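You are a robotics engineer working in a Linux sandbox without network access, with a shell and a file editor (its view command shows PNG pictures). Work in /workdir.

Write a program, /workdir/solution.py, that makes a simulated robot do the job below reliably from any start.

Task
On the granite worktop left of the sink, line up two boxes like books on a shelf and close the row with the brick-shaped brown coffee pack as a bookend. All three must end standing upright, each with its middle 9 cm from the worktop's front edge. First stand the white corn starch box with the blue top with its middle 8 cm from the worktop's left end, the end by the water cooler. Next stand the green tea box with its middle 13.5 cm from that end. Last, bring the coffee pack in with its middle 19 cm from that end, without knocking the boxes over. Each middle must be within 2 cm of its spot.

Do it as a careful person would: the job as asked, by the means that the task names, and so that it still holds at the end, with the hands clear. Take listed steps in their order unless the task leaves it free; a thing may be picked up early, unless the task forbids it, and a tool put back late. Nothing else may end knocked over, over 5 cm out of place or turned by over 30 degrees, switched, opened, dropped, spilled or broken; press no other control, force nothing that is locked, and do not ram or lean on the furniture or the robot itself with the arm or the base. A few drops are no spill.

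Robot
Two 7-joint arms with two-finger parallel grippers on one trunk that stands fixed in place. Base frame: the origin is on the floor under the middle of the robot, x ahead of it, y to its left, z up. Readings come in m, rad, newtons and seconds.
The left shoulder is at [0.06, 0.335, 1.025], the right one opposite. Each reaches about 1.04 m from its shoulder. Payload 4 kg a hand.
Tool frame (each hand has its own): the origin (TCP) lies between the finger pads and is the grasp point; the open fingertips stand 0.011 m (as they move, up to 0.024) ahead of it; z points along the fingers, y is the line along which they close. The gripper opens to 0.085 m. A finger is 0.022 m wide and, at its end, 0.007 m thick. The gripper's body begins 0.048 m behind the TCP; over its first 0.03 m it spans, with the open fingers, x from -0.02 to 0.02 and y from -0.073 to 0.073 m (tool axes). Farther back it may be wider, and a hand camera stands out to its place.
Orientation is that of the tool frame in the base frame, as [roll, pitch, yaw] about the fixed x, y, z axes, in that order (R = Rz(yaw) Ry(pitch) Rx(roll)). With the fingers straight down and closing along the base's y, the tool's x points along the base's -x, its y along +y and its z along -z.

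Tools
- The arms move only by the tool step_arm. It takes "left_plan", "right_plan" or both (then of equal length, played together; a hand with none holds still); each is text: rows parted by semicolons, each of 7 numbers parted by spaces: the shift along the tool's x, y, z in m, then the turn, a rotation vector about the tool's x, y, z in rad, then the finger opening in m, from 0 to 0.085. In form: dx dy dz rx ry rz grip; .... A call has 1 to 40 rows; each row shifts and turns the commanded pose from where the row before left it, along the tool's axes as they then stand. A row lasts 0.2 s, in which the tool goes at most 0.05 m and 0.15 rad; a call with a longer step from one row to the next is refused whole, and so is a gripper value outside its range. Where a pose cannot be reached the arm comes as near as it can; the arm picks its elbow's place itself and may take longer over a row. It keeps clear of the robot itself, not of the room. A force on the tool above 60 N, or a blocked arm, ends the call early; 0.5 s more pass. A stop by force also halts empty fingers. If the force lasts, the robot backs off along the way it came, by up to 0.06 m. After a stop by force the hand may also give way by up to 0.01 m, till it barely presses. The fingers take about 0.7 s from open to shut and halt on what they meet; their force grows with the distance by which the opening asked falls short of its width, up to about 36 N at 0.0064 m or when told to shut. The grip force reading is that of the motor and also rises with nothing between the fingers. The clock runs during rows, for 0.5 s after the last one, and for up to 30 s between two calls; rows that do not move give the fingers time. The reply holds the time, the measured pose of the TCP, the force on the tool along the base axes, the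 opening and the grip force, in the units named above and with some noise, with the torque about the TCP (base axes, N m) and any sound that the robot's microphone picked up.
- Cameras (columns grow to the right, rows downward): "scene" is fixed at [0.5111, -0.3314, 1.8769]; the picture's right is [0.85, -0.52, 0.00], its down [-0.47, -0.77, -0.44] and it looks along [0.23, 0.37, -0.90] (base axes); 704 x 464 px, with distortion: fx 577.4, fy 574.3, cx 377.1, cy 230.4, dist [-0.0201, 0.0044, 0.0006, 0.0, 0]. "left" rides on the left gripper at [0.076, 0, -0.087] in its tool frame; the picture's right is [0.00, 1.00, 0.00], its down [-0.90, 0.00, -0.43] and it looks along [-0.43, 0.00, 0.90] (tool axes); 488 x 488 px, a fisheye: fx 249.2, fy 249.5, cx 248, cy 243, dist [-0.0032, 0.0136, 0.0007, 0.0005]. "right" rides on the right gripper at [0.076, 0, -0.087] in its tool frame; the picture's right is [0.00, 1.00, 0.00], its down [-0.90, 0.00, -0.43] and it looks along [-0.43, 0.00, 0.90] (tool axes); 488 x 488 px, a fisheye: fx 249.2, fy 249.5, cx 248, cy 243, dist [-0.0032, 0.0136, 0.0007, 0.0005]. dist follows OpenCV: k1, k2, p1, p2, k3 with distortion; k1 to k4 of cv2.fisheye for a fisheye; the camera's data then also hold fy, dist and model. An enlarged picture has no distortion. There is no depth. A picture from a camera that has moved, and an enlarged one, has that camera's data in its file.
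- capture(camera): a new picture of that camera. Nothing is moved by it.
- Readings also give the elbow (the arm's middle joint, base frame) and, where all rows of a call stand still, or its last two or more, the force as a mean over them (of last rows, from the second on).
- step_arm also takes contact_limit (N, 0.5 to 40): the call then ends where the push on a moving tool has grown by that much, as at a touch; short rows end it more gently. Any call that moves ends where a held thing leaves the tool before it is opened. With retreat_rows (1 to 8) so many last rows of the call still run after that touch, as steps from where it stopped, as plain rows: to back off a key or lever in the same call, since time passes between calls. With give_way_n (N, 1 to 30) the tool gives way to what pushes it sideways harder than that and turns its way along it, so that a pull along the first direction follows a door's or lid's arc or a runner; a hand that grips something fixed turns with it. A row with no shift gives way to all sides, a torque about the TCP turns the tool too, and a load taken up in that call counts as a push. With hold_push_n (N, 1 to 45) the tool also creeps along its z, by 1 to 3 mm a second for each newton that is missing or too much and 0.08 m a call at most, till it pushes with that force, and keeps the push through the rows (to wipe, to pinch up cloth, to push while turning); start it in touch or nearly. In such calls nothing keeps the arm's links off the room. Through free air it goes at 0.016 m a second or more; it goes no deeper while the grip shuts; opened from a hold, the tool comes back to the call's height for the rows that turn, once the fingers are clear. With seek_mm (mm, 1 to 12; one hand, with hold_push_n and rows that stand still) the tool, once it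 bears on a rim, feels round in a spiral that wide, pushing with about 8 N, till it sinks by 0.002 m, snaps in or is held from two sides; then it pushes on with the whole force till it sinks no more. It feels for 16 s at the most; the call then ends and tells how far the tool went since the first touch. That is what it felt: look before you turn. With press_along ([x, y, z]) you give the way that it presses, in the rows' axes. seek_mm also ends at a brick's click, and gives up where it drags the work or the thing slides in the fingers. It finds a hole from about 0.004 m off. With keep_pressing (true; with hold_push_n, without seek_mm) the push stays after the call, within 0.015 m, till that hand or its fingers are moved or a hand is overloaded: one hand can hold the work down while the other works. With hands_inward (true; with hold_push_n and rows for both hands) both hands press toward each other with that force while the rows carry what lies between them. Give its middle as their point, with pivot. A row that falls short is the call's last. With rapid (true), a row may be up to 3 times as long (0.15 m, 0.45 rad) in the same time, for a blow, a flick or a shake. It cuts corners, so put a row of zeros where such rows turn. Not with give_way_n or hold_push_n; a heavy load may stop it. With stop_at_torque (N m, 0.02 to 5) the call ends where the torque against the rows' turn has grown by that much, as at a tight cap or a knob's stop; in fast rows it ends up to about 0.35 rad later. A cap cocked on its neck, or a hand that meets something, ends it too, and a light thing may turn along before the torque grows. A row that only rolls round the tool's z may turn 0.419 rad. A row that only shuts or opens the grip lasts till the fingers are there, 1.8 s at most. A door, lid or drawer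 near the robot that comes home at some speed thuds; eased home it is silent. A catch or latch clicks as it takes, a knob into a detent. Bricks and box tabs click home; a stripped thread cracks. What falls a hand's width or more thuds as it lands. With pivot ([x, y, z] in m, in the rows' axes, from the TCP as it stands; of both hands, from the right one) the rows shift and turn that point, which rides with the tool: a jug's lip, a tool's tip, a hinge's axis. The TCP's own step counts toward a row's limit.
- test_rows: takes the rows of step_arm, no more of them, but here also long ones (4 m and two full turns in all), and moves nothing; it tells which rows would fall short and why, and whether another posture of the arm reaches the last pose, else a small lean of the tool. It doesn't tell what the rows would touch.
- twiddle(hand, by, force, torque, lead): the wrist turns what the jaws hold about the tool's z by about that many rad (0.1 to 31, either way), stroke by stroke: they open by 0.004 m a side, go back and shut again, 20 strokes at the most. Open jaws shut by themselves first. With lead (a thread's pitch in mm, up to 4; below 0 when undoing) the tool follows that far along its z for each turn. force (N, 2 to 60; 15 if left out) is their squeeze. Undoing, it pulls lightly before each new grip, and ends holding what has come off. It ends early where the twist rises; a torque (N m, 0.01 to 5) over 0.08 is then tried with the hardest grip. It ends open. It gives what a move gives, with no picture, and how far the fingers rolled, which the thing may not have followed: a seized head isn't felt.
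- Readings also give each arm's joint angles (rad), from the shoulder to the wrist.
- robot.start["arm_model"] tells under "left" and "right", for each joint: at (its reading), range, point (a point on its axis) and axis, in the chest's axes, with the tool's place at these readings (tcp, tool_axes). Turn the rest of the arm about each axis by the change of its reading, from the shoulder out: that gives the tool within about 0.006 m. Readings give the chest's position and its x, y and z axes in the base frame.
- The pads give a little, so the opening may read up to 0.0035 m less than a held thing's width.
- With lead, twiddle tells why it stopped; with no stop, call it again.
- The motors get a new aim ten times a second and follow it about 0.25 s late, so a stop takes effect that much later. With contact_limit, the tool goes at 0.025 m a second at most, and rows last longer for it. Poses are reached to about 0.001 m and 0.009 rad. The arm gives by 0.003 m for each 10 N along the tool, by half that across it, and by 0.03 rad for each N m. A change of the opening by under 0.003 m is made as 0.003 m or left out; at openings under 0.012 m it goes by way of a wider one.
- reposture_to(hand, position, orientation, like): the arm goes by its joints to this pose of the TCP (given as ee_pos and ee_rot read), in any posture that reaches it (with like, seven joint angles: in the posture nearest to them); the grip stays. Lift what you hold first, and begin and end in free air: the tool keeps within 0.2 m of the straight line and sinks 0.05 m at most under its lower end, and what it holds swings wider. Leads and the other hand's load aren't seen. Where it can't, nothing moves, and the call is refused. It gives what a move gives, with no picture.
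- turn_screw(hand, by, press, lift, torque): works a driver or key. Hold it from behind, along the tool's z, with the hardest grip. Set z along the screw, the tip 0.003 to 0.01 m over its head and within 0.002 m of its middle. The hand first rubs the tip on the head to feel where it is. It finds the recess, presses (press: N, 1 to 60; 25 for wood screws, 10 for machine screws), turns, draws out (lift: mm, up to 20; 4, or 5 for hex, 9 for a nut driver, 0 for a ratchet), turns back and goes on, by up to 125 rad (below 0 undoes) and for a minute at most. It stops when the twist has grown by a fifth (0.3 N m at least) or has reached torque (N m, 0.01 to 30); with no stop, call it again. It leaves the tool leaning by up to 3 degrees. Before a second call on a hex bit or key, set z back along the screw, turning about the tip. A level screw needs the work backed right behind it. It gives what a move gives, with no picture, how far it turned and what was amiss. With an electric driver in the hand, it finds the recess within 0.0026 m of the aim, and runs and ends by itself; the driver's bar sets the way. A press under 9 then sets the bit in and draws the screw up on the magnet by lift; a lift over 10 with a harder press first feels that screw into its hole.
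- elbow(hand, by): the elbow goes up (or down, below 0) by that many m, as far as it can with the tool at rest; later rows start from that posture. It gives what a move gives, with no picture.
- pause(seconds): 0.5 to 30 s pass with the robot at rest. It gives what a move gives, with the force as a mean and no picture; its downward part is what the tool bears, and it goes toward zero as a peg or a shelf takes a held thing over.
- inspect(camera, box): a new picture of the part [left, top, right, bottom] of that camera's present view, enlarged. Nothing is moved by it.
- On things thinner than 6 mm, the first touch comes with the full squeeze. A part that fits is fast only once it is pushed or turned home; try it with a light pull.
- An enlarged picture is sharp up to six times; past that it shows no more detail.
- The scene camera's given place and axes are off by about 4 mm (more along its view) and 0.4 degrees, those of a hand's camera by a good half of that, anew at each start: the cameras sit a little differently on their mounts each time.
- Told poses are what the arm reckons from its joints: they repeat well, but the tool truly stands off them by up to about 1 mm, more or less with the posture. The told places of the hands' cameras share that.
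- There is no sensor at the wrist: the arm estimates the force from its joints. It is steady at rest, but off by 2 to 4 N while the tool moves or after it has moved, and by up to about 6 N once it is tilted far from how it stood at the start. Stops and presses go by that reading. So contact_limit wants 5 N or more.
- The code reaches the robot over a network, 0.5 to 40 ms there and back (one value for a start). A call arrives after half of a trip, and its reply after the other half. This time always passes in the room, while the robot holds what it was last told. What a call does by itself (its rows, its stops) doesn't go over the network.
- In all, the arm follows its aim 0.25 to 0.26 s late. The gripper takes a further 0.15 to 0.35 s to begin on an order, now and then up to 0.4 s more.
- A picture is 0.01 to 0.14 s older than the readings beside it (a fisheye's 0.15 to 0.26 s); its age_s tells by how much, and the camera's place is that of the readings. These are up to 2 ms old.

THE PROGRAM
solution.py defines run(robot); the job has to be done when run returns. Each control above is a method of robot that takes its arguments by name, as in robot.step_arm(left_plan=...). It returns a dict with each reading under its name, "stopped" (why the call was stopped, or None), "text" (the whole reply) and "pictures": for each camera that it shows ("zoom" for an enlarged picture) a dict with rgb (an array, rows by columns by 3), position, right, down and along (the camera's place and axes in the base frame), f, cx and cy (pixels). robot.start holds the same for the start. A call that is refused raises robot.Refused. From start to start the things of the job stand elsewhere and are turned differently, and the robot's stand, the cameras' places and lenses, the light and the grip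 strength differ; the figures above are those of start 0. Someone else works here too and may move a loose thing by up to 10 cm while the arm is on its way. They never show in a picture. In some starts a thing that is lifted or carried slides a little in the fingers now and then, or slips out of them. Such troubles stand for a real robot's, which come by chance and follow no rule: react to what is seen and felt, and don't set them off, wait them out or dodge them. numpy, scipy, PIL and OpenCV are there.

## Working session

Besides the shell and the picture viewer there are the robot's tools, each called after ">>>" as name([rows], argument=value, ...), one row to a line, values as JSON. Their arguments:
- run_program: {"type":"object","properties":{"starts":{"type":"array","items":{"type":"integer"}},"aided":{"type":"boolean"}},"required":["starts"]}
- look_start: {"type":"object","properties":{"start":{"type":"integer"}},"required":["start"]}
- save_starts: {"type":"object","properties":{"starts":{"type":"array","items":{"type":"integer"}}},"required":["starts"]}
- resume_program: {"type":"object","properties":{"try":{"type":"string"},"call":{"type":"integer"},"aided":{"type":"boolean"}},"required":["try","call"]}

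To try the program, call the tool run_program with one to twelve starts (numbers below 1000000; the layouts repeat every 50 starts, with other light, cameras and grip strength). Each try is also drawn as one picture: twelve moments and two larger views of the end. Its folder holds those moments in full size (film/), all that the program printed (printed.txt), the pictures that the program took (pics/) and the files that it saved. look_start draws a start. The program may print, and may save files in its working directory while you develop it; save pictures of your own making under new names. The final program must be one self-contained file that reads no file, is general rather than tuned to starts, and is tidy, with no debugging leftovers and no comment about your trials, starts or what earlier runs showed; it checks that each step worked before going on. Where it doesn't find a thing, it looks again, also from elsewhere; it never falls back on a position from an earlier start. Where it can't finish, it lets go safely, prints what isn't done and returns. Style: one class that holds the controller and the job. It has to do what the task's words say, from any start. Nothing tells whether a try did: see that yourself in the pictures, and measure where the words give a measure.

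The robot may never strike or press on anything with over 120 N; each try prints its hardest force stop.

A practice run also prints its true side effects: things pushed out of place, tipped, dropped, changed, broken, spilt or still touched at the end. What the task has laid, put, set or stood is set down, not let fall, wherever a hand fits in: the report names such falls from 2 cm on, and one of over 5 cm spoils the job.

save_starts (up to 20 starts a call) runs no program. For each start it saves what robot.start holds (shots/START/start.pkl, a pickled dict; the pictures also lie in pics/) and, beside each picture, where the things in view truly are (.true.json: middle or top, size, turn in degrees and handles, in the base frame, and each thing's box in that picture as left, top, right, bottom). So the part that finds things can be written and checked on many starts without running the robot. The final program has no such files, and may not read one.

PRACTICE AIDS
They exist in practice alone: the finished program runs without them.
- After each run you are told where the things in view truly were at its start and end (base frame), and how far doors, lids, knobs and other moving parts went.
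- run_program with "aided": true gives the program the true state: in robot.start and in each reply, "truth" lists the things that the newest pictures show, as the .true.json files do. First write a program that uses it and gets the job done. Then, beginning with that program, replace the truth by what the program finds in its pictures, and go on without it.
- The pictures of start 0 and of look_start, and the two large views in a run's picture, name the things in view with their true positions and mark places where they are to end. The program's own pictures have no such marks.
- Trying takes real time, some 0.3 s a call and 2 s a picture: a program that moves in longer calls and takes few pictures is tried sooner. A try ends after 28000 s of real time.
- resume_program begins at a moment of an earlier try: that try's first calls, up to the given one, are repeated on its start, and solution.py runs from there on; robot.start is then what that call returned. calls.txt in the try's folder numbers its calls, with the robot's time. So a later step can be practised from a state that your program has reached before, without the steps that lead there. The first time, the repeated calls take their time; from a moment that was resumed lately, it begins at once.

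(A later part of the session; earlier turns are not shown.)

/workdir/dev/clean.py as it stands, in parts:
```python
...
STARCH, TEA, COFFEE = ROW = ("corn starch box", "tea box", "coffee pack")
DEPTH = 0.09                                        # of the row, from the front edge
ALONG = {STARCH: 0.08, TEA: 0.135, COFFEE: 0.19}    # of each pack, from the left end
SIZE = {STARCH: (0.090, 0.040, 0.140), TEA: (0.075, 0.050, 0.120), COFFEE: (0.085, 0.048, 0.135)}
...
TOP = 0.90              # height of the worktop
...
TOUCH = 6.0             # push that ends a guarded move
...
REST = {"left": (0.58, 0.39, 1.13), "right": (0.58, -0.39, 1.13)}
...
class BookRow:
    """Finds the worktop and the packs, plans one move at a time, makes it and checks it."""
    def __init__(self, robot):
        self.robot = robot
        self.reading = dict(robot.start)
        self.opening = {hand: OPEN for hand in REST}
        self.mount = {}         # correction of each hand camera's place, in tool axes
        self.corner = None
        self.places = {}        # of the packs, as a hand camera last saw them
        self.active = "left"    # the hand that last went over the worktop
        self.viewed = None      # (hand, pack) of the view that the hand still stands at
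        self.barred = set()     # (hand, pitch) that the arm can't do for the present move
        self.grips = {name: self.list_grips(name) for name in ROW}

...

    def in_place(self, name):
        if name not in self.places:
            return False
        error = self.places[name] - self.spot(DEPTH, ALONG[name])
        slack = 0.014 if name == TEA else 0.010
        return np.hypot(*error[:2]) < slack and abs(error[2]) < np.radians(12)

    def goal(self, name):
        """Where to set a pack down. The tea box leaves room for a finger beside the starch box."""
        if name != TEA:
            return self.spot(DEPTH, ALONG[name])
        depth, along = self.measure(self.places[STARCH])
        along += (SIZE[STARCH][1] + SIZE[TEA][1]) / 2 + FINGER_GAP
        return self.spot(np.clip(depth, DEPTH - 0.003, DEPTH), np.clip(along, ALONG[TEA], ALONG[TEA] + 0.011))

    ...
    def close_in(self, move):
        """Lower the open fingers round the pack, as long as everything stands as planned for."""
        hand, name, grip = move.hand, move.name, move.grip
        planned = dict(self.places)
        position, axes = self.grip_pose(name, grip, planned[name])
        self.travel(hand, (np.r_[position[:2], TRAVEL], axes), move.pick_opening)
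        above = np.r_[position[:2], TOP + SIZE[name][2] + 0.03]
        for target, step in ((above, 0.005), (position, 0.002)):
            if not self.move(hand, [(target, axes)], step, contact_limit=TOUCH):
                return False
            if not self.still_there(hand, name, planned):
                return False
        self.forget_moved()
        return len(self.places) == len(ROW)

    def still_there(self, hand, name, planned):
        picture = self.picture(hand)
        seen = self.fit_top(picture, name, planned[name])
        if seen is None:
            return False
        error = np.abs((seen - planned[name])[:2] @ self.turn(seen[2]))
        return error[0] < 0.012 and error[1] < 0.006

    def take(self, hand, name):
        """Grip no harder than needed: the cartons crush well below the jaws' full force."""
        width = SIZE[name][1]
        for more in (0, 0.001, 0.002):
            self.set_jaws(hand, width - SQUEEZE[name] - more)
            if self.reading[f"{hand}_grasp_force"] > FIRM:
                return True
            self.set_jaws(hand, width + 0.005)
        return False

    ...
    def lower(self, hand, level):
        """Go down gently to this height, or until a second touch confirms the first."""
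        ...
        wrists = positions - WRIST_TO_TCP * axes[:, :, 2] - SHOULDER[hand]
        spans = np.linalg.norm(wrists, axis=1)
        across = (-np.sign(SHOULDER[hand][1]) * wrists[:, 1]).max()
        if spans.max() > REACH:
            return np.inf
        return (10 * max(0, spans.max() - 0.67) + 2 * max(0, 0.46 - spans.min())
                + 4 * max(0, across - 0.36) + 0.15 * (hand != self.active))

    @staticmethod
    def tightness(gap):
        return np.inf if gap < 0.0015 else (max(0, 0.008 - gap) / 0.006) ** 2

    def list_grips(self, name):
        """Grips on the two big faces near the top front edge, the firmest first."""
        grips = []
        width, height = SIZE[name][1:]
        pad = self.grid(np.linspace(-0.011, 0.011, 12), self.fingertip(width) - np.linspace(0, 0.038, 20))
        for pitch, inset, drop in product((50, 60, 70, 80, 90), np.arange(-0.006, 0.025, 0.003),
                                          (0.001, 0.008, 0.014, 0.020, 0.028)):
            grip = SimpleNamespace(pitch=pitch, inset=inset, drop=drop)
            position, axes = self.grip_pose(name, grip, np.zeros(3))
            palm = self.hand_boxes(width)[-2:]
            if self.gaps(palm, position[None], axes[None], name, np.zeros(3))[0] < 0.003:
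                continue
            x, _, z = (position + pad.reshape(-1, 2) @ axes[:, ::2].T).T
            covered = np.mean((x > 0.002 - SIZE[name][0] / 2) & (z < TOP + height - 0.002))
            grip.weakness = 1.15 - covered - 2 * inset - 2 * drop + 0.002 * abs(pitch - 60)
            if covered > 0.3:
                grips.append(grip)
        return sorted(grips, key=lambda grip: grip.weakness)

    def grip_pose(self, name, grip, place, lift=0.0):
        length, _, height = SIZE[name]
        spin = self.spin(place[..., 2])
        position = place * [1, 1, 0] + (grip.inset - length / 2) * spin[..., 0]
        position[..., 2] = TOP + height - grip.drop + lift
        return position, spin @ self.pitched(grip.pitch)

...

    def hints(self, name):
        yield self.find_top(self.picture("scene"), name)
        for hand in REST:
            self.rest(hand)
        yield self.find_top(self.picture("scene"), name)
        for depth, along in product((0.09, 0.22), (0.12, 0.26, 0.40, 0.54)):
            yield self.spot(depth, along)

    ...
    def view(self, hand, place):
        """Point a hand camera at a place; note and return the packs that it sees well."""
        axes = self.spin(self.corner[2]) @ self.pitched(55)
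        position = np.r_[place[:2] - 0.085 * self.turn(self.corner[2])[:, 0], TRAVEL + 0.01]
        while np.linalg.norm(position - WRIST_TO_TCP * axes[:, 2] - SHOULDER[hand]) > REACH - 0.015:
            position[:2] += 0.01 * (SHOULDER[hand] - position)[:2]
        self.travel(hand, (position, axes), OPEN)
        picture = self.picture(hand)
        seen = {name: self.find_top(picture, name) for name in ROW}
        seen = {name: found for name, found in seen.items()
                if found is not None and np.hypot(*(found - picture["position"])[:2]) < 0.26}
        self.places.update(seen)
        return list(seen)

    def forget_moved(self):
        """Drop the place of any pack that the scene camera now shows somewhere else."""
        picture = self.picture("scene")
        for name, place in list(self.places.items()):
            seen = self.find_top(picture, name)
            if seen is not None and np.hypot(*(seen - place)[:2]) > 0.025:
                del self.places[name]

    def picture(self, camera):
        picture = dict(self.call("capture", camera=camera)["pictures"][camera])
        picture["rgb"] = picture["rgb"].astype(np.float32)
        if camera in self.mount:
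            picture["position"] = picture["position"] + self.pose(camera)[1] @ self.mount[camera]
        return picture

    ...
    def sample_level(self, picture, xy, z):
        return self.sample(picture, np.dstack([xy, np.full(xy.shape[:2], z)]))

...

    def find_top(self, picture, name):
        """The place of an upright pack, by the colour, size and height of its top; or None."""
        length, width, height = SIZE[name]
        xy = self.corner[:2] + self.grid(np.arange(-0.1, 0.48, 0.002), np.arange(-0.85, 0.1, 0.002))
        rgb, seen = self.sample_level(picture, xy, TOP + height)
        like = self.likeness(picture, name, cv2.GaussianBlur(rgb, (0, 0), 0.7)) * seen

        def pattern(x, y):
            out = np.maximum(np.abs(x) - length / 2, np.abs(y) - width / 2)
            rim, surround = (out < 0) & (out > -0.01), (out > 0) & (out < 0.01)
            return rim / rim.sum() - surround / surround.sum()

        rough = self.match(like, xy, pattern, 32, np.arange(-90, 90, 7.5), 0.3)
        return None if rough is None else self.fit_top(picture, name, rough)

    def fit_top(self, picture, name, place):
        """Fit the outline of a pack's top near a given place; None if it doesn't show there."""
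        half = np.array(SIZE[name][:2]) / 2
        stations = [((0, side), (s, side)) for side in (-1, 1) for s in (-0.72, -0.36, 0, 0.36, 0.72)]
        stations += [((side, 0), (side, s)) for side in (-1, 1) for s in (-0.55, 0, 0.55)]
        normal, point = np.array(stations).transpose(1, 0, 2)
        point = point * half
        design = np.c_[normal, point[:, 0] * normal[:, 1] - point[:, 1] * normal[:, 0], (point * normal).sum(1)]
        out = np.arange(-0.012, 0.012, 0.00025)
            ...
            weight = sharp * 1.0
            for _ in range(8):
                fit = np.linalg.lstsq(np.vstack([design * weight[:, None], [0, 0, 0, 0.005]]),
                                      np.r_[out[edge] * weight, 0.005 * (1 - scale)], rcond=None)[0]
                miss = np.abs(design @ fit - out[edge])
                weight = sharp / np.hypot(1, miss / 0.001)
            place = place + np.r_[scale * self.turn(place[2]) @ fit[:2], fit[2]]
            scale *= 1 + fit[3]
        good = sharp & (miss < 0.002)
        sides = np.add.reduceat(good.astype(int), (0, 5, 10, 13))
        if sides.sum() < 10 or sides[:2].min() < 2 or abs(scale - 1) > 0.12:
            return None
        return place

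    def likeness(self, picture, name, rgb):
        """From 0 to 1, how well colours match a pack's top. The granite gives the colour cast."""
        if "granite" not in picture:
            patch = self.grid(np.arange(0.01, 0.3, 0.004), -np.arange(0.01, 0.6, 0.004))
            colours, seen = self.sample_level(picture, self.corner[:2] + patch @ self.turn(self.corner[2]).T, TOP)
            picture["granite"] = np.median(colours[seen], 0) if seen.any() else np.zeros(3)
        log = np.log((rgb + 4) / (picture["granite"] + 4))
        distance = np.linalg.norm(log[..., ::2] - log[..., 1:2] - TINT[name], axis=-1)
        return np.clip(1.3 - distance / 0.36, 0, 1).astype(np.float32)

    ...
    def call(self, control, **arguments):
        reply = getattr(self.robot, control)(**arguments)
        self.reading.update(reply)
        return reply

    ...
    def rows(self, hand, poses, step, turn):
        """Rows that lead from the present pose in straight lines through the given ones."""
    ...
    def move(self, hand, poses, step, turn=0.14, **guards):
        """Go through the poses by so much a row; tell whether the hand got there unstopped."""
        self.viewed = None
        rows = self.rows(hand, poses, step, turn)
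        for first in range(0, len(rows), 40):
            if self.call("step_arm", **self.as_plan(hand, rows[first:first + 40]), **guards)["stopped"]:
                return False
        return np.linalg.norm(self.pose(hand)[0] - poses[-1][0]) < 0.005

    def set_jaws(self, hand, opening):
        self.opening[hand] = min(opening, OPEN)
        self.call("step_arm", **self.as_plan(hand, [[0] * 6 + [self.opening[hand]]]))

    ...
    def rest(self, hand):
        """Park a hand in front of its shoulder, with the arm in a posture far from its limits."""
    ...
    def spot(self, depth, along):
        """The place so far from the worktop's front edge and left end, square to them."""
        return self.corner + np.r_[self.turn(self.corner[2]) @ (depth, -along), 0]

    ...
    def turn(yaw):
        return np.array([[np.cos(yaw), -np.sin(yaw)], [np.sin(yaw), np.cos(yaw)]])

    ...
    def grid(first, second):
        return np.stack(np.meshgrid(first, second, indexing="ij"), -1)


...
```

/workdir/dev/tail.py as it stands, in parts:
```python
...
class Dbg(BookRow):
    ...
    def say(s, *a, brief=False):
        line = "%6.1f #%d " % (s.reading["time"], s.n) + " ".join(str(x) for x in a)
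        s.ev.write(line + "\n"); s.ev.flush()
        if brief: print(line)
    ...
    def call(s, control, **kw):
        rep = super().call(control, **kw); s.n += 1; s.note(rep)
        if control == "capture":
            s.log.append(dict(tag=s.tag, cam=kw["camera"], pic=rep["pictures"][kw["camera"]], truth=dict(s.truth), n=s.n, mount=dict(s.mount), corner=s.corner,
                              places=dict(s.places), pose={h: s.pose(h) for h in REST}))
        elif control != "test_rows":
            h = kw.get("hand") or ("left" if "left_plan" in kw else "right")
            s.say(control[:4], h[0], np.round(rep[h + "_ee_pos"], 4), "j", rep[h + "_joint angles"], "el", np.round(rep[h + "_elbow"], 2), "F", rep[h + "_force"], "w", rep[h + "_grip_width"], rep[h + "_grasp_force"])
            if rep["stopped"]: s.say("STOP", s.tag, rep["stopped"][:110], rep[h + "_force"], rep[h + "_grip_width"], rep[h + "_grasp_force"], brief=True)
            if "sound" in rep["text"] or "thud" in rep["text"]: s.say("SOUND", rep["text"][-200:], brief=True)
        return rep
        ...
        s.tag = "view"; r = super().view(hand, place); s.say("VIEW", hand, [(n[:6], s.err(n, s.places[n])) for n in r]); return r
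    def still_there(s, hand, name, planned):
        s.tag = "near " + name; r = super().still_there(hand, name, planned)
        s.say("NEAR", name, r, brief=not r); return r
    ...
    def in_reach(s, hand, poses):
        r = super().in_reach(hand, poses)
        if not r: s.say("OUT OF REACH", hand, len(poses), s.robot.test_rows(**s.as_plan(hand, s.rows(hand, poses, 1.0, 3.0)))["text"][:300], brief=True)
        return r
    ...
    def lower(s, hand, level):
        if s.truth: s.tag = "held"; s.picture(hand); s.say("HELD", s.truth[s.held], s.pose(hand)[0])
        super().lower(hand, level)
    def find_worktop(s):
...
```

```bash
cd /workdir/dev && cat > ed.py <<'E'
class Ed:
    def __init__(s,f='/workdir/dev/clean.py'): s.f=f; s.s=open(f).read()
    def rep(s,a,b):
        assert s.s.count(a)==1,(a,s.s.count(a)); s.s=s.s.replace(a,b)
    def between(s,a,b,new):
        assert s.s.count(a)==1,(a,s.s.count(a)); i=s.s.index(a); j=s.s.index(b,i+1); s.s=s.s[:i]+new+s.s[j:]
    def save(s): open(s.f,'w').write(s.s)
E
python - <<'E'
from ed import Ed
e=Ed()
e.between("    def in_place(self, name):","    def goal(self",'''    def in_place(self, name):
        """The starch box has to be the most exact until the tea box is lined up with it."""
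        if name not in self.places:
            return False
        error = self.places[name] - self.spot(DEPTH, ALONG[name])
        slack = 0.008 if name == STARCH and not self.in_place(TEA) else 0.015
        return np.hypot(*error[:2]) < slack and abs(error[2]) < np.radians(12)

''')
e.rep("ALONG[TEA] + 0.011","ALONG[TEA] + 0.010")
e.between("        for target, step in ((above, 0.005)","    def take(self",'''        for target, step in ((above, 0.005), (position, 0.002)):
            if not self.move(hand, [(target, axes)], step, contact_limit=TOUCH):
                return False
            if not self.still_there(hand, name):
                return False
            self.forget_moved()
            if len(self.places) < len(ROW):
                return False
        return True

    def still_there(self, hand, name):
        place = self.places[name]
        seen = self.fit_top(self.picture(hand), name, place, leeway=2)
        return seen is not None and all(np.abs((seen - place)[:2] @ self.turn(place[2])) < (0.012, 0.006))

''')
e.rep('''        planned = dict(self.places)
        position, axes = self.grip_pose(name, grip, planned[name])''','''        position, axes = self.grip_pose(name, grip, self.places[name])''')
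e.rep("if covered > 0.3:","if covered > 0.2:")
e.rep('''        self.corner = None
''','''        self.granite = {}       # the worktop's colour in each camera, which tells its colour cast
        self.corner = None
''')
e.between("    def hints(self, name):","        for depth, along in product((0.09",'''    def hints(self, name):
        yield self.find_packs(self.picture("scene")).get(name)
        for hand in REST:
            self.rest(hand)
        yield self.find_packs(self.picture("scene")).get(name)
''')
e.rep('''        seen = {name: self.find_top(picture, name) for name in ROW}
        seen = {name: found for name, found in seen.items()
                if found is not None and np.hypot(*(found - picture["position"])[:2]) < 0.26}
''','''        seen = {name: found for name, found in self.find_packs(picture).items()
                if np.hypot(*(found - picture["position"])[:2]) < 0.26}
''')
e.between('''        picture = self.picture("scene")
        for name, place in list''',"    def picture(self",'''        for name, seen in self.find_packs(self.picture("scene")).items():
            if name in self.places and np.hypot(*(seen - self.places[name])[:2]) > 0.025:
                del self.places[name]

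''')
e.rep('''        picture = dict(self.call("capture", camera=camera)["pictures"][camera])''','''        picture = dict(self.call("capture", camera=camera)["pictures"][camera], camera=camera)''')
e.rep('''    def find_top(self, picture, name):''','''    def find_packs(self, picture):
        """The places of all the upright packs that show in a picture with much worktop in it."""
        patch = self.grid(np.arange(0.01, 0.3, 0.004), -np.arange(0.01, 0.6, 0.004))
        rgb, seen = self.sample_level(picture, self.corner[:2] + patch @ self.turn(self.corner[2]).T, TOP)
        if not seen.any():
            return {}
        self.granite[picture["camera"]] = np.median(rgb[seen], 0)
        found = {name: self.find_top(picture, name) for name in ROW}
        return {name: place for name, place in found.items() if place is not None}

    def find_top(self, picture, name):''')
e.rep("def fit_top(self, picture, name, place):","def fit_top(self, picture, name, place, leeway=1):")
e.rep("good = sharp & (miss < 0.002)","good = sharp & (miss < 0.002 * leeway)")
e.rep("abs(scale - 1) > 0.12:","abs(scale - 1) > 0.12 * leeway:")
e.between('''        """From 0 to 1, how well''',"        distance = np.linalg.norm(log",'''        """From 0 to 1, how well colours match a pack's top."""
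        log = np.log((rgb + 4) / (self.granite[picture["camera"]] + 4))
''')
e.rep('''        rows = self.rows(hand, poses, step, turn)
''','''        rows = self.rows(hand, poses, step, turn) + 2 * [self.still_row(hand)]    # let the arm settle
''')
e.rep('''self.as_plan(hand, [[0] * 6 + [self.opening[hand]]]))''','''self.as_plan(hand, [self.still_row(hand)]))''')
e.rep('''    @staticmethod
    def as_plan(''','''    def still_row(self, hand):
        return [0, 0, 0, 0, 0, 0, self.opening[hand]]

    @staticmethod
    def as_plan(''')
e.save()
t=Ed('/workdir/dev/tail.py')
t.rep("def still_there(s, hand, name, planned):","def still_there(s, hand, name):"); t.rep("super().still_there(hand, name, planned)","super().still_there(hand, name)")
t.rep('''s.say("STOP", s.tag, rep["stopped"][:110], rep[h + "_force"], rep[h + "_grip_width"], rep[h + "_grasp_force"], brief=True)''','''s.say("STOP", s.tag, rep["stopped"][:80], rep[h + "_force"], rep[h + "_grip_width"], rep[h + "_grasp_force"], brief=s.tag != "lower")''')
t.rep('''        super().lower(hand, level)''','''        s.tag = "lower"; super().lower(hand, level); s.tag = "after"''')
t.rep('''mount=dict(s.mount),''','''mount=dict(s.mount), granite=dict(s.granite),''')
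t.rep('''s.robot.test_rows(**s.as_plan(hand, s.rows(hand, poses, 1.0, 3.0)))["text"][:300], brief=True)''','''s.robot.test_rows(**s.as_plan(hand, s.rows(hand, poses, 1.0, 3.0)))["text"][22:100], brief=len(poses) > 1)''')
t.save()
E
cat > tn.py <<'E'
import sys,glob,pickle; sys.path.insert(0,'/workdir/dev')
from clean import *
class R: start={}
b=BookRow(R); E=[]
for d in sorted(sum([glob.glob('/workdir/runs/'+a) for a in sys.argv[1:]],[])):
    log=pickle.load(open(d+'/log.pkl','rb'))
    for r in log:
        if r['cam']=='scene' or r['corner'] is None: continue
        h=r['cam']; p,A=r['pose'][h]; pic=dict(r['pic'],camera=h); pic['rgb']=pic['rgb'].astype(np.float32); pic['position']=pic['position']+A@r['mount'][h]
        b.corner=r['corner']
        if r['tag']=='view':
            ft=b.find_top; b.find_top=lambda *a:None; b.find_packs(pic); b.find_top=ft
        if not r['tag'].startswith('near'): continue
        name=r['tag'][5:]
        f=b.fit_top(pic,name,r['places'][name],2); t=r['truth'][name]
        if f is not None: E.append(1e3*(f[:2]-t['centre'][:2]))
        if f is None or np.abs(f[:2]-t['centre'][:2]).max()>.005: print(d[-10:],r['n'],name[:6],'pitch %.0f dz %.0f'%(np.degrees(np.arccos(-A[2,2])),1e3*(p[2]-.9-SIZE[name][2])),None if f is None else np.round([*(1e3*(f[:2]-t['centre'][:2])),np.degrees(f[2])-t['yaw']],1), np.round(1e3*(r['places'][name][:2]-t['centre'][:2]),1))
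print(len(E),np.mean(E,0),np.std(E,0))
E
python tn.py '008*'; cat clean.py tail.py > ../solution.py
```

```text
008_start5 58 tea bo pitch 90 dz -28 [-5.6 -0.4 -0.3] [-4.2  0.1]
108 [-0.86660516 -0.08491222] [1.45090259 0.92936732]
```

>>> run_program(starts=[2,4,6,7,8,9,10,15,25,29], aided=true)

```text
start 2: the program ran to its end; ended at 298 s after 175 calls; force stops 0; side effects: none; picture: runs/009_start2/film.png
truly, at the start (base frame, m): corn starch box middle [0.737, -0.13, 0.97], turned 0.0 degrees; granite worktop left end top [0.83, -0.12, 0.9], turned -90.0 degrees; mate tea box middle [0.872, -0.198, 0.96], turned 0.0 degrees; coffee pack middle [0.837, -0.275, 0.967], turned 0.0 degrees
truly, at the end (base frame, m): corn starch box middle [0.766, 0.133, 0.97], turned -1.0 degrees; granite worktop left end top [0.83, -0.12, 0.9], turned -90.0 degrees; mate tea box middle [0.766, 0.079, 0.96], turned 1.0 degrees; coffee pack middle [0.769, 0.025, 0.967], turned 1.0 degrees
truly, parts that move: sandwich toaster switch turns from -10 (shut) to 10 (open) degrees: -10 at the start, -10 to -10 on the way, -10 at the end; sandwich toaster lid turns from 0 (shut) to 96 (open) degrees: -0 at the start, -0 to -0 on the way, -0 at the end; sink cabinet second drawer slides from 0 (shut) to 360 (open) mm: 0 at the start, 0 to 0 on the way, 0 at the end
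 247.5 #122 NEAR coffee pack False
All three stand on their spots.
corR9 cofR11 teaR9 teaR9 cofR11 cofR cofR11 t=298

start 4: the program ran to its end; ended at 254 s after 145 calls; force stops 0; side effects: none; picture: runs/009_start4/film.png
truly, at the start (base frame, m): corn starch box middle [0.786, -0.012, 0.97], turned 0.0 degrees; granite worktop left end top [0.78, -0.07, 0.9], turned -90.0 degrees; mate tea box middle [0.844, -0.137, 0.96], turned 0.0 degrees; coffee pack middle [0.849, -0.318, 0.967], turned 0.0 degrees
truly, at the end (base frame, m): corn starch box middle [0.713, 0.184, 0.97], turned 0.0 degrees; granite worktop left end top [0.78, -0.07, 0.9], turned -90.0 degrees; mate tea box middle [0.715, 0.131, 0.96], turned 1.0 degrees; coffee pack middle [0.715, 0.077, 0.967], turned 1.0 degrees; white saucer middle [0.88, 0.15, 0.91], turned -90.0 degrees
truly, parts that move: sandwich toaster switch turns from -10 (shut) to 10 (open) degrees: -10 at the start, -10 to -10 on the way, -10 at the end; sandwich toaster lid turns from 0 (shut) to 96 (open) degrees: -0 at the start, -0 to -0 on the way, -0 at the end; sink cabinet second drawer slides from 0 (shut) to 360 (open) mm: 0 at the start, 0 to 0 on the way, 0 at the end; sink cabinet top drawer slides from 0 (shut) to 360 (open) mm: 0 at the start, 0 to 0 on the way, 0 at the end
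All three stand on their spots.
corL7 teaR9 teaL9 cofR14 cofR14 t=254

start 6: the program ran to its end; ended at 267 s after 143 calls; force stops 0; side effects: none; picture: runs/009_start6/film.png
truly, at the start (base frame, m): corn starch box middle [0.778, 0.066, 0.97], turned 0.0 degrees; granite worktop left end top [0.88, -0.02, 0.9], turned -90.0 degrees; mate tea box middle [0.778, -0.073, 0.96], turned 0.0 degrees; coffee pack middle [0.877, -0.134, 0.967], turned 0.0 degrees
truly, at the end (base frame, m): corn starch box middle [0.818, 0.233, 0.97], turned 0.0 degrees; granite worktop left end top [0.88, -0.02, 0.9], turned -90.0 degrees; mate tea box middle [0.818, 0.179, 0.96], turned 0.0 degrees; coffee pack middle [0.819, 0.124, 0.967], turned 0.0 degrees
truly, parts that move: sandwich toaster switch turns from -10 (shut) to 10 (open) degrees: -10 at the start, -10 to -10 on the way, -10 at the end; sandwich toaster lid turns from 0 (shut) to 96 (open) degrees: -0 at the start, -0 to -0 on the way, -0 at the end; sink cabinet top drawer slides from 0 (shut) to 360 (open) mm: 0 at the start, 0 to 0 on the way, 0 at the end; sink cabinet second drawer slides from 0 (shut) to 360 (open) mm: 0 at the start, 0 to 0 on the way, 0 at the end
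All three stand on their spots.
corL8 teaL8 teaL8 cofR11 cofL12 t=267

start 7: the program ran to its end; ended at 257 s after 156 calls; force stops 0; side effects: none; picture: runs/009_start7/film.png
truly, at the start (base frame, m): corn starch box middle [0.725, -0.11, 0.97], turned 0.0 degrees; granite worktop left end top [0.83, -0.12, 0.9], turned -90.0 degrees; mate tea box middle [0.727, -0.204, 0.96], turned 0.0 degrees; coffee pack middle [0.88, -0.249, 0.967], turned 0.0 degrees
truly, at the end (base frame, m): corn starch box middle [0.759, 0.132, 0.97], turned 0.0 degrees; granite worktop left end top [0.83, -0.12, 0.9], turned -90.0 degrees; mate tea box middle [0.763, 0.078, 0.96], turned 0.0 degrees; coffee pack middle [0.768, 0.025, 0.967], turned 0.0 degrees
truly, parts that move: sandwich toaster switch turns from -10 (shut) to 10 (open) degrees: -10 at the start, -10 to -10 on the way, -10 at the end; sandwich toaster lid turns from 0 (shut) to 96 (open) degrees: -0 at the start, -0 to -0 on the way, -0 at the end; sink cabinet second drawer slides from 0 (shut) to 360 (open) mm: 0 at the start, 0 to 0 on the way, 0 at the end; sink cabinet top drawer slides from 0 (shut) to 360 (open) mm: 0 at the start, 0 to 0 on the way, 0 at the end
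All three stand on their spots.
corL8 teaR8 teaL8 cofR8 cofR9 t=257

start 8: the program ran to its end; ended at 259 s after 143 calls; force stops 0; side effects: none; picture: runs/009_start8/film.png
truly, at the start (base frame, m): corn starch box middle [0.712, -0.087, 0.97], turned 0.0 degrees; granite worktop left end top [0.83, -0.07, 0.9], turned -90.0 degrees; mate tea box middle [0.795, -0.149, 0.96], turned 0.0 degrees; coffee pack middle [0.733, -0.317, 0.967], turned 0.0 degrees
truly, at the end (base frame, m): corn starch box middle [0.768, 0.184, 0.97], turned 0.0 degrees; granite worktop left end top [0.83, -0.07, 0.9], turned -90.0 degrees; mate tea box middle [0.767, 0.129, 0.96], turned 0.0 degrees; coffee pack middle [0.768, 0.075, 0.967], turned 0.0 degrees
truly, parts that move: sandwich toaster switch turns from -10 (shut) to 10 (open) degrees: -10 at the start, -10 to -10 on the way, -10 at the end; sink cabinet top drawer slides from 0 (shut) to 360 (open) mm: 0 at the start, 0 to 0 on the way, 0 at the end; sandwich toaster lid turns from 0 (shut) to 96 (open) degrees: -0 at the start, -0 to -0 on the way, -0 at the end; sink cabinet second drawer slides from 0 (shut) to 360 (open) mm: 0 at the start, 0 to 0 on the way, 0 at the end
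All three stand on their spots.
corL11 teaR9 teaL8 cofR14 cofL14 t=259

start 9: the program ran to its end; ended at 147 s after 73 calls; force stops 0; side effects: none; picture: runs/009_start9/film.png
truly, at the start (base frame, m): corn starch box middle [0.828, -0.105, 0.97], turned 0.0 degrees; granite worktop left end top [0.88, -0.12, 0.9], turned -90.0 degrees; mate tea box middle [0.912, -0.232, 0.96], turned 0.0 degrees; coffee pack middle [0.775, -0.319, 0.967], turned 0.0 degrees
truly, at the end (base frame, m): corn starch box middle [0.817, 0.132, 0.97], turned 0.0 degrees; granite worktop left end top [0.88, -0.12, 0.9], turned -90.0 degrees; mate tea box middle [0.817, -0.005, 0.96], turned 0.0 degrees; coffee pack middle [0.775, -0.319, 0.967], turned 0.0 degrees
truly, parts that move: sink cabinet top drawer slides from 0 (shut) to 360 (open) mm: 0 at the start, 0 to 0 on the way, 0 at the end; sandwich toaster switch turns from -10 (shut) to 10 (open) degrees: -10 at the start, -10 to -10 on the way, -10 at the end; sandwich toaster lid turns from 0 (shut) to 96 (open) degrees: -0 at the start, -0 to -0 on the way, -0 at the end; sink cabinet second drawer slides from 0 (shut) to 360 (open) mm: 0 at the start, 0 to 0 on the way, 0 at the end
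Stopped: there is no safe way to move the tea box
Not done: tea box, coffee pack.
corR9 teaR9 t=146

start 10: the program ran to its end; ended at 286 s after 163 calls; force stops 0; side effects: none; picture: runs/009_start10/film.png
truly, at the start (base frame, m): corn starch box middle [0.851, 0.019, 0.97], turned 0.0 degrees; granite worktop left end top [0.78, -0.07, 0.9], turned -90.0 degrees; mate tea box middle [0.764, -0.124, 0.96], turned 0.0 degrees; coffee pack middle [0.862, -0.255, 0.967], turned 0.0 degrees
truly, at the end (base frame, m): corn starch box middle [0.715, 0.186, 0.97], turned 0.0 degrees; granite worktop left end top [0.78, -0.07, 0.9], turned -90.0 degrees; mate tea box middle [0.714, 0.126, 0.96], turned -1.0 degrees; coffee pack middle [0.718, 0.074, 0.967], turned -1.0 degrees; white saucer middle [0.88, 0.15, 0.91], turned -90.0 degrees
truly, parts that move: sandwich toaster switch turns from -10 (shut) to 10 (open) degrees: -10 at the start, -10 to -10 on the way, -10 at the end; sandwich toaster lid turns from 0 (shut) to 96 (open) degrees: -0 at the start, -0 to -0 on the way, -0 at the end; sink cabinet second drawer slides from 0 (shut) to 360 (open) mm: 0 at the start, 0 to 0 on the way, 0 at the end; sink cabinet top drawer slides from 0 (shut) to 360 (open) mm: 0 at the start, 0 to 0 on the way, 0 at the end
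All three stand on their spots.
corL8 teaR8 teaL8 teaL8 cofR15 cofR16 t=286

start 15: the program ran to its end; ended at 284 s after 125 calls; force stops 0; side effects: none; picture: runs/009_start15/film.png
truly, at the start (base frame, m): corn starch box middle [0.808, -0.079, 0.97], turned 0.0 degrees; granite worktop left end top [0.83, -0.07, 0.9], turned -90.0 degrees; mate tea box middle [0.847, -0.138, 0.96], turned 0.0 degrees; coffee pack middle [0.859, -0.204, 0.967], turned 0.0 degrees
truly, at the end (base frame, m): corn starch box middle [0.77, 0.182, 0.97], turned -1.0 degrees; granite worktop left end top [0.83, -0.07, 0.9], turned -90.0 degrees; mate tea box middle [0.765, 0.127, 0.96], turned 0.0 degrees; coffee pack middle [0.768, 0.073, 0.967], turned 0.0 degrees
truly, parts that move: sandwich toaster switch turns from -10 (shut) to 10 (open) degrees: -10 at the start, -10 to -10 on the way, -10 at the end; sandwich toaster lid turns from 0 (shut) to 96 (open) degrees: -0 at the start, -0 to -0 on the way, -0 at the end; sink cabinet second drawer slides from 0 (shut) to 360 (open) mm: 0 at the start, 0 to 0 on the way, 0 at the end
All three stand on their spots.
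corL7 teaR10 cofR14 cofL14 t=284

start 25: the program ran to its end; ended at 270 s after 145 calls; force stops 0; side effects: none; picture: runs/009_start25/film.png
truly, at the start (base frame, m): corn starch box middle [0.917, -0.016, 0.97], turned 0.0 degrees; granite worktop left end top [0.88, -0.07, 0.9], turned -90.0 degrees; mate tea box middle [0.855, -0.14, 0.96], turned 0.0 degrees; coffee pack middle [0.972, -0.157, 0.967], turned 0.0 degrees
truly, at the end (base frame, m): corn starch box middle [0.819, 0.182, 0.97], turned -1.0 degrees; granite worktop left end top [0.88, -0.07, 0.9], turned -90.0 degrees; mate tea box middle [0.816, 0.127, 0.96], turned 0.0 degrees; coffee pack middle [0.816, 0.072, 0.967], turned 0.0 degrees
truly, parts that move: sandwich toaster switch turns from -10 (shut) to 10 (open) degrees: -10 at the start, -10 to -10 on the way, -10 at the end; sandwich toaster lid turns from 0 (shut) to 96 (open) degrees: -0 at the start, -0 to -0 on the way, -0 at the end; sink cabinet top drawer slides from 0 (shut) to 360 (open) mm: 0 at the start, 0 to 0 on the way, 0 at the end; sink cabinet second drawer slides from 0 (shut) to 360 (open) mm: 0 at the start, 0 to 0 on the way, 0 at the end
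All three stand on their spots.
corL8 teaR7 teaL7 cofR11 cofL10 t=270

start 29: the program ran to its end; ended at 172 s after 83 calls; force stops 0; side effects: none; picture: runs/009_start29/film.png
truly, at the start (base frame, m): corn starch box middle [0.734, -0.089, 0.97], turned 0.0 degrees; granite worktop left end top [0.78, -0.12, 0.9], turned -90.0 degrees; mate tea box middle [0.699, -0.152, 0.96], turned 0.0 degrees; coffee pack middle [0.744, -0.267, 0.967], turned 0.0 degrees
truly, at the end (base frame, m): corn starch box middle [0.717, 0.132, 0.97], turned 0.0 degrees; granite worktop left end top [0.78, -0.12, 0.9], turned -90.0 degrees; mate tea box middle [0.721, -0.008, 0.96], turned 0.0 degrees; coffee pack middle [0.744, -0.267, 0.967], turned 0.0 degrees; steel flask lid middle [0.915, -0.11, 1.065], turned -90.0 degrees
truly, parts that move: sandwich toaster switch turns from -10 (shut) to 10 (open) degrees: -10 at the start, -10 to -10 on the way, -10 at the end; sandwich toaster lid turns from 0 (shut) to 96 (open) degrees: -0 at the start, -0 to -0 on the way, -0 at the end
Stopped: there is no safe way to move the tea box
Not done: tea box, coffee pack.
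teaR8 corR10 teaR8 t=172
```

```bash
cd /workdir; for s in 9 29 7 10 2; do echo == $s; grep -E "CORNER|VIEW|SHIFT|NEAR.*False|REACH" runs/009_start$s/events.txt | cut -c1-170; done; grep -h CORNER runs/009*/events.txt | cut -c1-150
```

```text
== 9
  19.9 #9 CORNER [ 0.7282  0.215  -0.005 ] {'left': array([-3. ,  0.6,  4. ]), 'right': array([-0.8, -2. ,  1.6])}
  26.5 #14 VIEW left [('corn s', '+1.8 +2.1 +0.2deg')]
  28.9 #16 VIEW left [('corn s', '+2.4 +0.7 +0.1deg')]
  35.5 #19 VIEW right [('corn s', '+1.6 +0.6 +0.4deg'), ('tea bo', '+3.2 +1.0 +0.3deg'), ('coffee', '+1.4 +2.4 +1.2deg')]
  37.6 #21 VIEW right [('corn s', '+2.3 +0.8 +0.2deg'), ('tea bo', '+2.5 +0.8 -0.1deg'), ('coffee', '+1.4 +3.8 +0.2deg')]
  37.6 #21 SHIFT corn s right p80 in21 dr28 lane0.090 lift0.012 ->0.080 +24/+16 cost 0.77
  74.6 #40 VIEW right [('corn s', '+0.9 +1.5 -0.1deg')]
  84.7 #42 VIEW right [('tea bo', '+1.7 +1.7 +0.3deg')]
  84.7 #42 SHIFT tea bo right p50 in18 dr20 lane0.090 lift0.012 ->0.220 +24/+16 cost 0.95
 125.6 #60 VIEW right [('corn s', '+0.8 +0.1 +0.4deg'), ('tea bo', '+2.2 +0.9 -0.0deg')]
== 29
  19.8 #9 CORNER [0.6273 0.2128 0.0042] {'left': array([-2.4, -1.2,  0.8]), 'right': array([ 0.4,  2.6, -1.2])}
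  24.8 #13 VIEW right [('corn s', '-0.5 -0.9 +0.4deg'), ('tea bo', '+0.4 -0.7 +1.0deg'), ('coffee', '-1.7 +0.4 +0.1deg')]
  33.6 #15 VIEW right [('corn s', '-0.5 +0.4 +0.3deg'), ('tea bo', '+0.1 +0.8 +0.2deg'), ('coffee', '-1.9 +3.2 +0.3deg')]
  33.6 #15 SHIFT tea bo right p50 in0 dr28 lane0.090 lift0.012 ->0.400 +24/+16 cost 1.30
  68.4 #31 VIEW right [('corn s', '-0.1 +0.3 +0.9deg'), ('tea bo', '+0.1 +0.5 +0.2deg'), ('coffee', '-1.4 +2.2 -0.0deg')]
  70.7 #33 VIEW right [('corn s', '-0.1 +0.5 +0.2deg'), ('tea bo', '-0.5 +0.2 +0.6deg'), ('coffee', '-1.5 +3.3 -0.3deg')]
  70.7 #33 SHIFT corn s right p60 in18 dr20 lane0.090 lift0.012 ->0.080 +16/+16 cost 0.75
 101.6 #49 VIEW right [('corn s', '-1.2 +0.2 +0.2deg')]
 109.9 #51 VIEW right [('tea bo', '+0.1 +0.7 +0.1deg'), ('coffee', '-1.9 +2.8 -0.3deg')]
 109.9 #51 SHIFT tea bo right p80 in21 dr28 lane0.090 lift0.012 ->0.220 +16/+16 cost 0.48
 147.4 #67 VIEW right [('corn s', '-0.7 -1.4 +0.3deg'), ('tea bo', '-0.2 +0.3 -0.1deg')]
== 7
  20.3 #9 CORNER [ 0.6787  0.2147 -0.0046] {'left': array([1. , 1.6, 2.4]), 'right': array([ 0.4, -1. , -0.8])}
  26.1 #13 VIEW right [('coffee', '-2.3 +0.7 +0.4deg')]
  32.6 #18 VIEW right [('corn s', '+0.3 -0.0 -0.1deg'), ('tea bo', '-0.5 +0.8 +0.1deg')]
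  40.2 #21 VIEW left [('corn s', '+1.7 +1.3 +0.3deg'), ('tea bo', '+2.2 +1.2 +0.1deg')]
  40.2 #21 SHIFT corn s left p70 in21 dr20 lane0.090 lift0.012 ->0.080 +16/+16 cost 0.69
  78.2 #42 VIEW left [('corn s', '+1.7 +1.2 -0.1deg')]
  87.4 #45 VIEW right [('tea bo', '-0.3 +0.6 +0.4deg')]
  87.4 #45 SHIFT tea bo right p50 in18 dr20 lane0.090 lift0.012 ->0.220 +24/+16 cost 0.43
 128.9 #66 VIEW right [('corn s', '-0.3 -1.1 -0.2deg'), ('tea bo', '-0.8 +0.5 -0.0deg')]
 135.6 #69 VIEW left [('corn s', '+1.7 +1.3 -0.1deg'), ('tea bo', '+1.5 +1.7 -0.2deg')]
 138.2 #71 VIEW left [('corn s', '+1.7 +2.2 +0.1deg'), ('tea bo', '+1.6 +1.9 -0.1deg')]
 138.2 #71 SHIFT tea bo left p90 in-6 dr28 lane0.090 lift0.012 ->0.145 +24/+5 cost 2.08
 175.5 #91 VIEW left [('corn s', '+1.6 +1.4 -0.1deg'), ('tea bo', '+1.2 +1.4 -0.3deg')]
 183.9 #94 VIEW right [('coffee', '-1.5 +0.1 +0.1deg')]
 183.9 #94 SHIFT coffee right p60 in18 dr20 lane0.090 lift0.012 ->0.240 +24/+16 cost 0.54
 220.1 #111 VIEW right [('corn s', '+0.2 -0.8 +0.4deg'), ('tea bo', '+0.0 -0.1 -0.9deg'), ('coffee', '-1.9 +0.3 -0.3deg')]
 220.1 #111 SHIFT coffee right p90 in6 dr1 lane0.090 lift0.005 ->0.190 +24/+16 cost 2.25
 247.5 #127 VIEW right [('corn s', '+0.8 -0.7 -0.1deg'), ('tea bo', '-0.1 -1.2 -0.3deg'), ('coffee', '-1.5 -0.3 -0.4deg')]
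 249.5 #129 VIEW right [('corn s', '-0.2 +0.2 -0.6deg'), ('tea bo', '-0.2 +0.1 -0.0deg'), ('coffee', '-1.5 +1.2 -0.6deg')]
== 10
  19.4 #9 CORNER [ 0.6278  0.2645 -0.0021] {'left': array([ 1.8, -1.8, -0.2]), 'right': array([-2.8,  2.4,  0.4])}
  24.5 #13 VIEW right [('coffee', '-1.6 +0.7 +0.4deg')]
  27.6 #16 VIEW right [('corn s', '+0.4 +0.1 +1.6deg'), ('tea bo', '+1.3 +1.0 +0.3deg'), ('coffee', '-2.0 +4.4 -0.1deg')]
  34.5 #19 VIEW left [('corn s', '+1.2 +0.8 +0.0deg')]
  34.5 #19 SHIFT corn s left p60 in18 dr20 lane0.090 lift0.012 ->0.080 +24/+16 cost 0.46
  66.7 #36 VIEW left [('corn s', '+0.9 -0.3 +0.3deg')]
  77.2 #39 VIEW right [('tea bo', '+1.1 +0.8 +0.4deg'), ('coffee', '-1.7 +4.9 +0.6deg')]
  77.2 #39 SHIFT tea bo right p70 in21 dr20 lane0.090 lift0.012 ->0.220 +24/+16 cost 0.45
 113.5 #56 VIEW right [('corn s', '+0.4 -0.1 +0.5deg'), ('tea bo', '+1.2 +1.0 -0.3deg')]
 123.6 #60 VIEW left [('corn s', '+0.9 +0.1 +0.4deg'), ('tea bo', '+1.2 +0.8 -0.3deg')]
 123.6 #60 SHIFT tea bo left p90 in0 dr28 lane0.090 lift0.012 ->0.143 +24/+5 cost 1.91
 155.4 #77 VIEW left [('corn s', '+0.6 +0.1 +0.3deg'), ('tea bo', '+0.8 +0.3 +0.1deg')]
 155.4 #77 SHIFT tea bo left p90 in-6 dr28 lane0.090 lift0.012 ->0.143 +11/+5 cost 2.69
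 197.4 #93 VIEW left [('corn s', '+0.7 +0.3 +0.1deg'), ('tea bo', '+0.6 +1.0 -0.4deg')]
 208.6 #97 VIEW right [('coffee', '-1.2 +1.4 +0.2deg')]
 208.6 #97 SHIFT coffee right p50 in18 dr20 lane0.090 lift0.012 ->0.240 +24/+16 cost 0.68
 246.0 #115 VIEW right [('corn s', '+0.6 -0.3 +0.8deg'), ('tea bo', '+0.8 +0.9 -1.1deg'), ('coffee', '-0.6 +0.1 +0.0deg')]
 246.0 #115 SHIFT coffee right p90 in12 dr1 lane0.090 lift0.005 ->0.190 +16/+16 cost 2.51
 276.4 #132 VIEW right [('corn s', '+0.5 +0.1 +0.9deg'), ('tea bo', '+0.4 +0.6 -0.2deg'), ('coffee', '-2.3 +1.5 -0.2deg')]
 278.2 #134 VIEW right [('corn s', '+0.2 +0.7 +0.4deg'), ('tea bo', '+0.4 +1.5 +0.6deg'), ('coffee', '-1.2 +2.5 -0.3deg')]
== 2
  19.6 #9 CORNER [0.6785 0.214  0.    ] {'left': array([-1.2, -0.8,  2.8]), 'right': array([1.4, 0.6, 1.2])}
  24.7 #13 VIEW right [('tea bo', '-0.3 -0.8 +0.2deg'), ('coffee', '-0.4 -0.9 +0.3deg')]
  27.8 #16 VIEW right [('corn s', '+0.5 -0.9 +0.2deg')]
  29.5 #18 VIEW right [('corn s', '+0.2 -0.4 +0.2deg'), ('tea bo', '+0.7 -0.1 -0.3deg')]
  29.5 #18 SHIFT corn s right p60 in18 dr20 lane0.090 lift0.012 ->0.080 +24/+16 cost 0.85
  64.1 #37 VIEW right [('corn s', '+0.1 -0.2 +0.6deg')]
  76.2 #39 VIEW right [('tea bo', '-0.0 -0.1 +0.2deg'), ('coffee', '-1.0 -0.2 +0.4deg')]
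  76.2 #39 SHIFT coffee right p50 in18 dr20 lane0.090 lift0.012 ->0.520 +16/+16 cost 0.24
 113.4 #55 VIEW right [('tea bo', '-1.5 -0.8 -0.3deg'), ('coffee', '-1.8 -0.5 -0.6deg')]
 119.3 #57 VIEW right [('tea bo', '+0.5 -0.8 +0.3deg')]
 119.3 #57 SHIFT tea bo right p70 in21 dr20 lane0.090 lift0.012 ->0.220 +24/+16 cost 0.42
 160.7 #77 VIEW right [('corn s', '-0.3 -0.6 +0.8deg'), ('tea bo', '+1.2 -0.4 +0.3deg')]
 160.7 #77 SHIFT tea bo right p90 in-3 dr28 lane0.090 lift0.012 ->0.145 +24/+5 cost 2.11
 196.7 #97 VIEW right [('corn s', '-0.1 +0.6 +0.7deg'), ('tea bo', '+0.3 +0.4 +0.6deg')]
 202.3 #99 VIEW right [('coffee', '-1.7 -0.0 -0.1deg')]
 202.3 #99 SHIFT coffee right p60 in18 dr20 lane0.090 lift0.012 ->0.240 +24/+10 cost 0.57
 236.8 #116 VIEW right [('corn s', '-0.7 -0.3 +1.6deg'), ('tea bo', '-0.1 -0.2 +0.2deg'), ('coffee', '-0.6 -1.3 -0.9deg')]
 236.8 #116 SHIFT coffee right p90 in6 dr1 lane0.090 lift0.005 ->0.190 +24/+16 cost 2.26
 247.5 #122 NEAR coffee pack False
 253.0 #125 VIEW right [('corn s', '-0.7 -0.3 +1.6deg'), ('tea bo', '-0.1 -0.2 -0.2deg'), ('coffee', '-1.0 -1.3 -0.9deg')]
 253.0 #125 SHIFT coffee right p90 in9 dr1 lane0.090 lift0.005 ->0.190 +24/+16 cost 2.26
 281.1 #141 VIEW right [('corn s', '+0.1 -0.3 +0.6deg'), ('tea bo', '+0.5 -1.0 -0.5deg'), ('coffee', '-0.9 -0.3 -0.8deg')]
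 283.0 #143 VIEW right [('corn s', '-0.1 +0.3 +0.6deg'), ('tea bo', '+0.8 -0.0 +0.2deg'), ('coffee', '-0.1 +0.5 -0.4deg')]
  19.4 #9 CORNER [ 0.6278  0.2645 -0.0021] {'left': array([ 1.8, -1.8, -0.2]), 'right': array([-2.8,  2.4,  0.4])}
  19.2 #9 CORNER [ 0.6785  0.2645 -0.0063] {'left': array([-1.6,  1. ,  5.8]), 'right': array([-2.2, -1.2,  4.4])}
  19.6 #9 CORNER [0.6785 0.214  0.    ] {'left': array([-1.2, -0.8,  2.8]), 'right': array([1.4, 0.6, 1.2])}
  20.1 #9 CORNER [ 0.7288  0.2633 -0.0086] {'left': array([ 0. , -0.6,  3.8]), 'right': array([-0.8, -3. ,  1.8])}
  19.8 #9 CORNER [0.6273 0.2128 0.0042] {'left': array([-2.4, -1.2,  0.8]), 'right': array([ 0.4,  2.6, -1.2])}
  19.6 #9 CORNER [0.6264 0.2635 0.0019] {'left': array([1.6, 0. , 2.4]), 'right': array([ 0.4,  1.2, -3.2])}
  19.2 #9 CORNER [ 0.7294  0.313  -0.0041] {'left': array([-3.6,  0. ,  5.4]), 'right': array([ 0. ,  3.8, -0.8])}
  20.3 #9 CORNER [ 0.6787  0.2147 -0.0046] {'left': array([1. , 1.6, 2.4]), 'right': array([ 0.4, -1. , -0.8])}
  19.4 #9 CORNER [0.6785 0.2643 0.    ] {'left': array([-3. ,  0. ,  4.4]), 'right': array([0.2, 1.4, 3.2])}
  19.9 #9 CORNER [ 0.7282  0.215  -0.005 ] {'left': array([-3. ,  0.6,  4. ]), 'right': array([-0.8, -2. ,  1.6])}
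```

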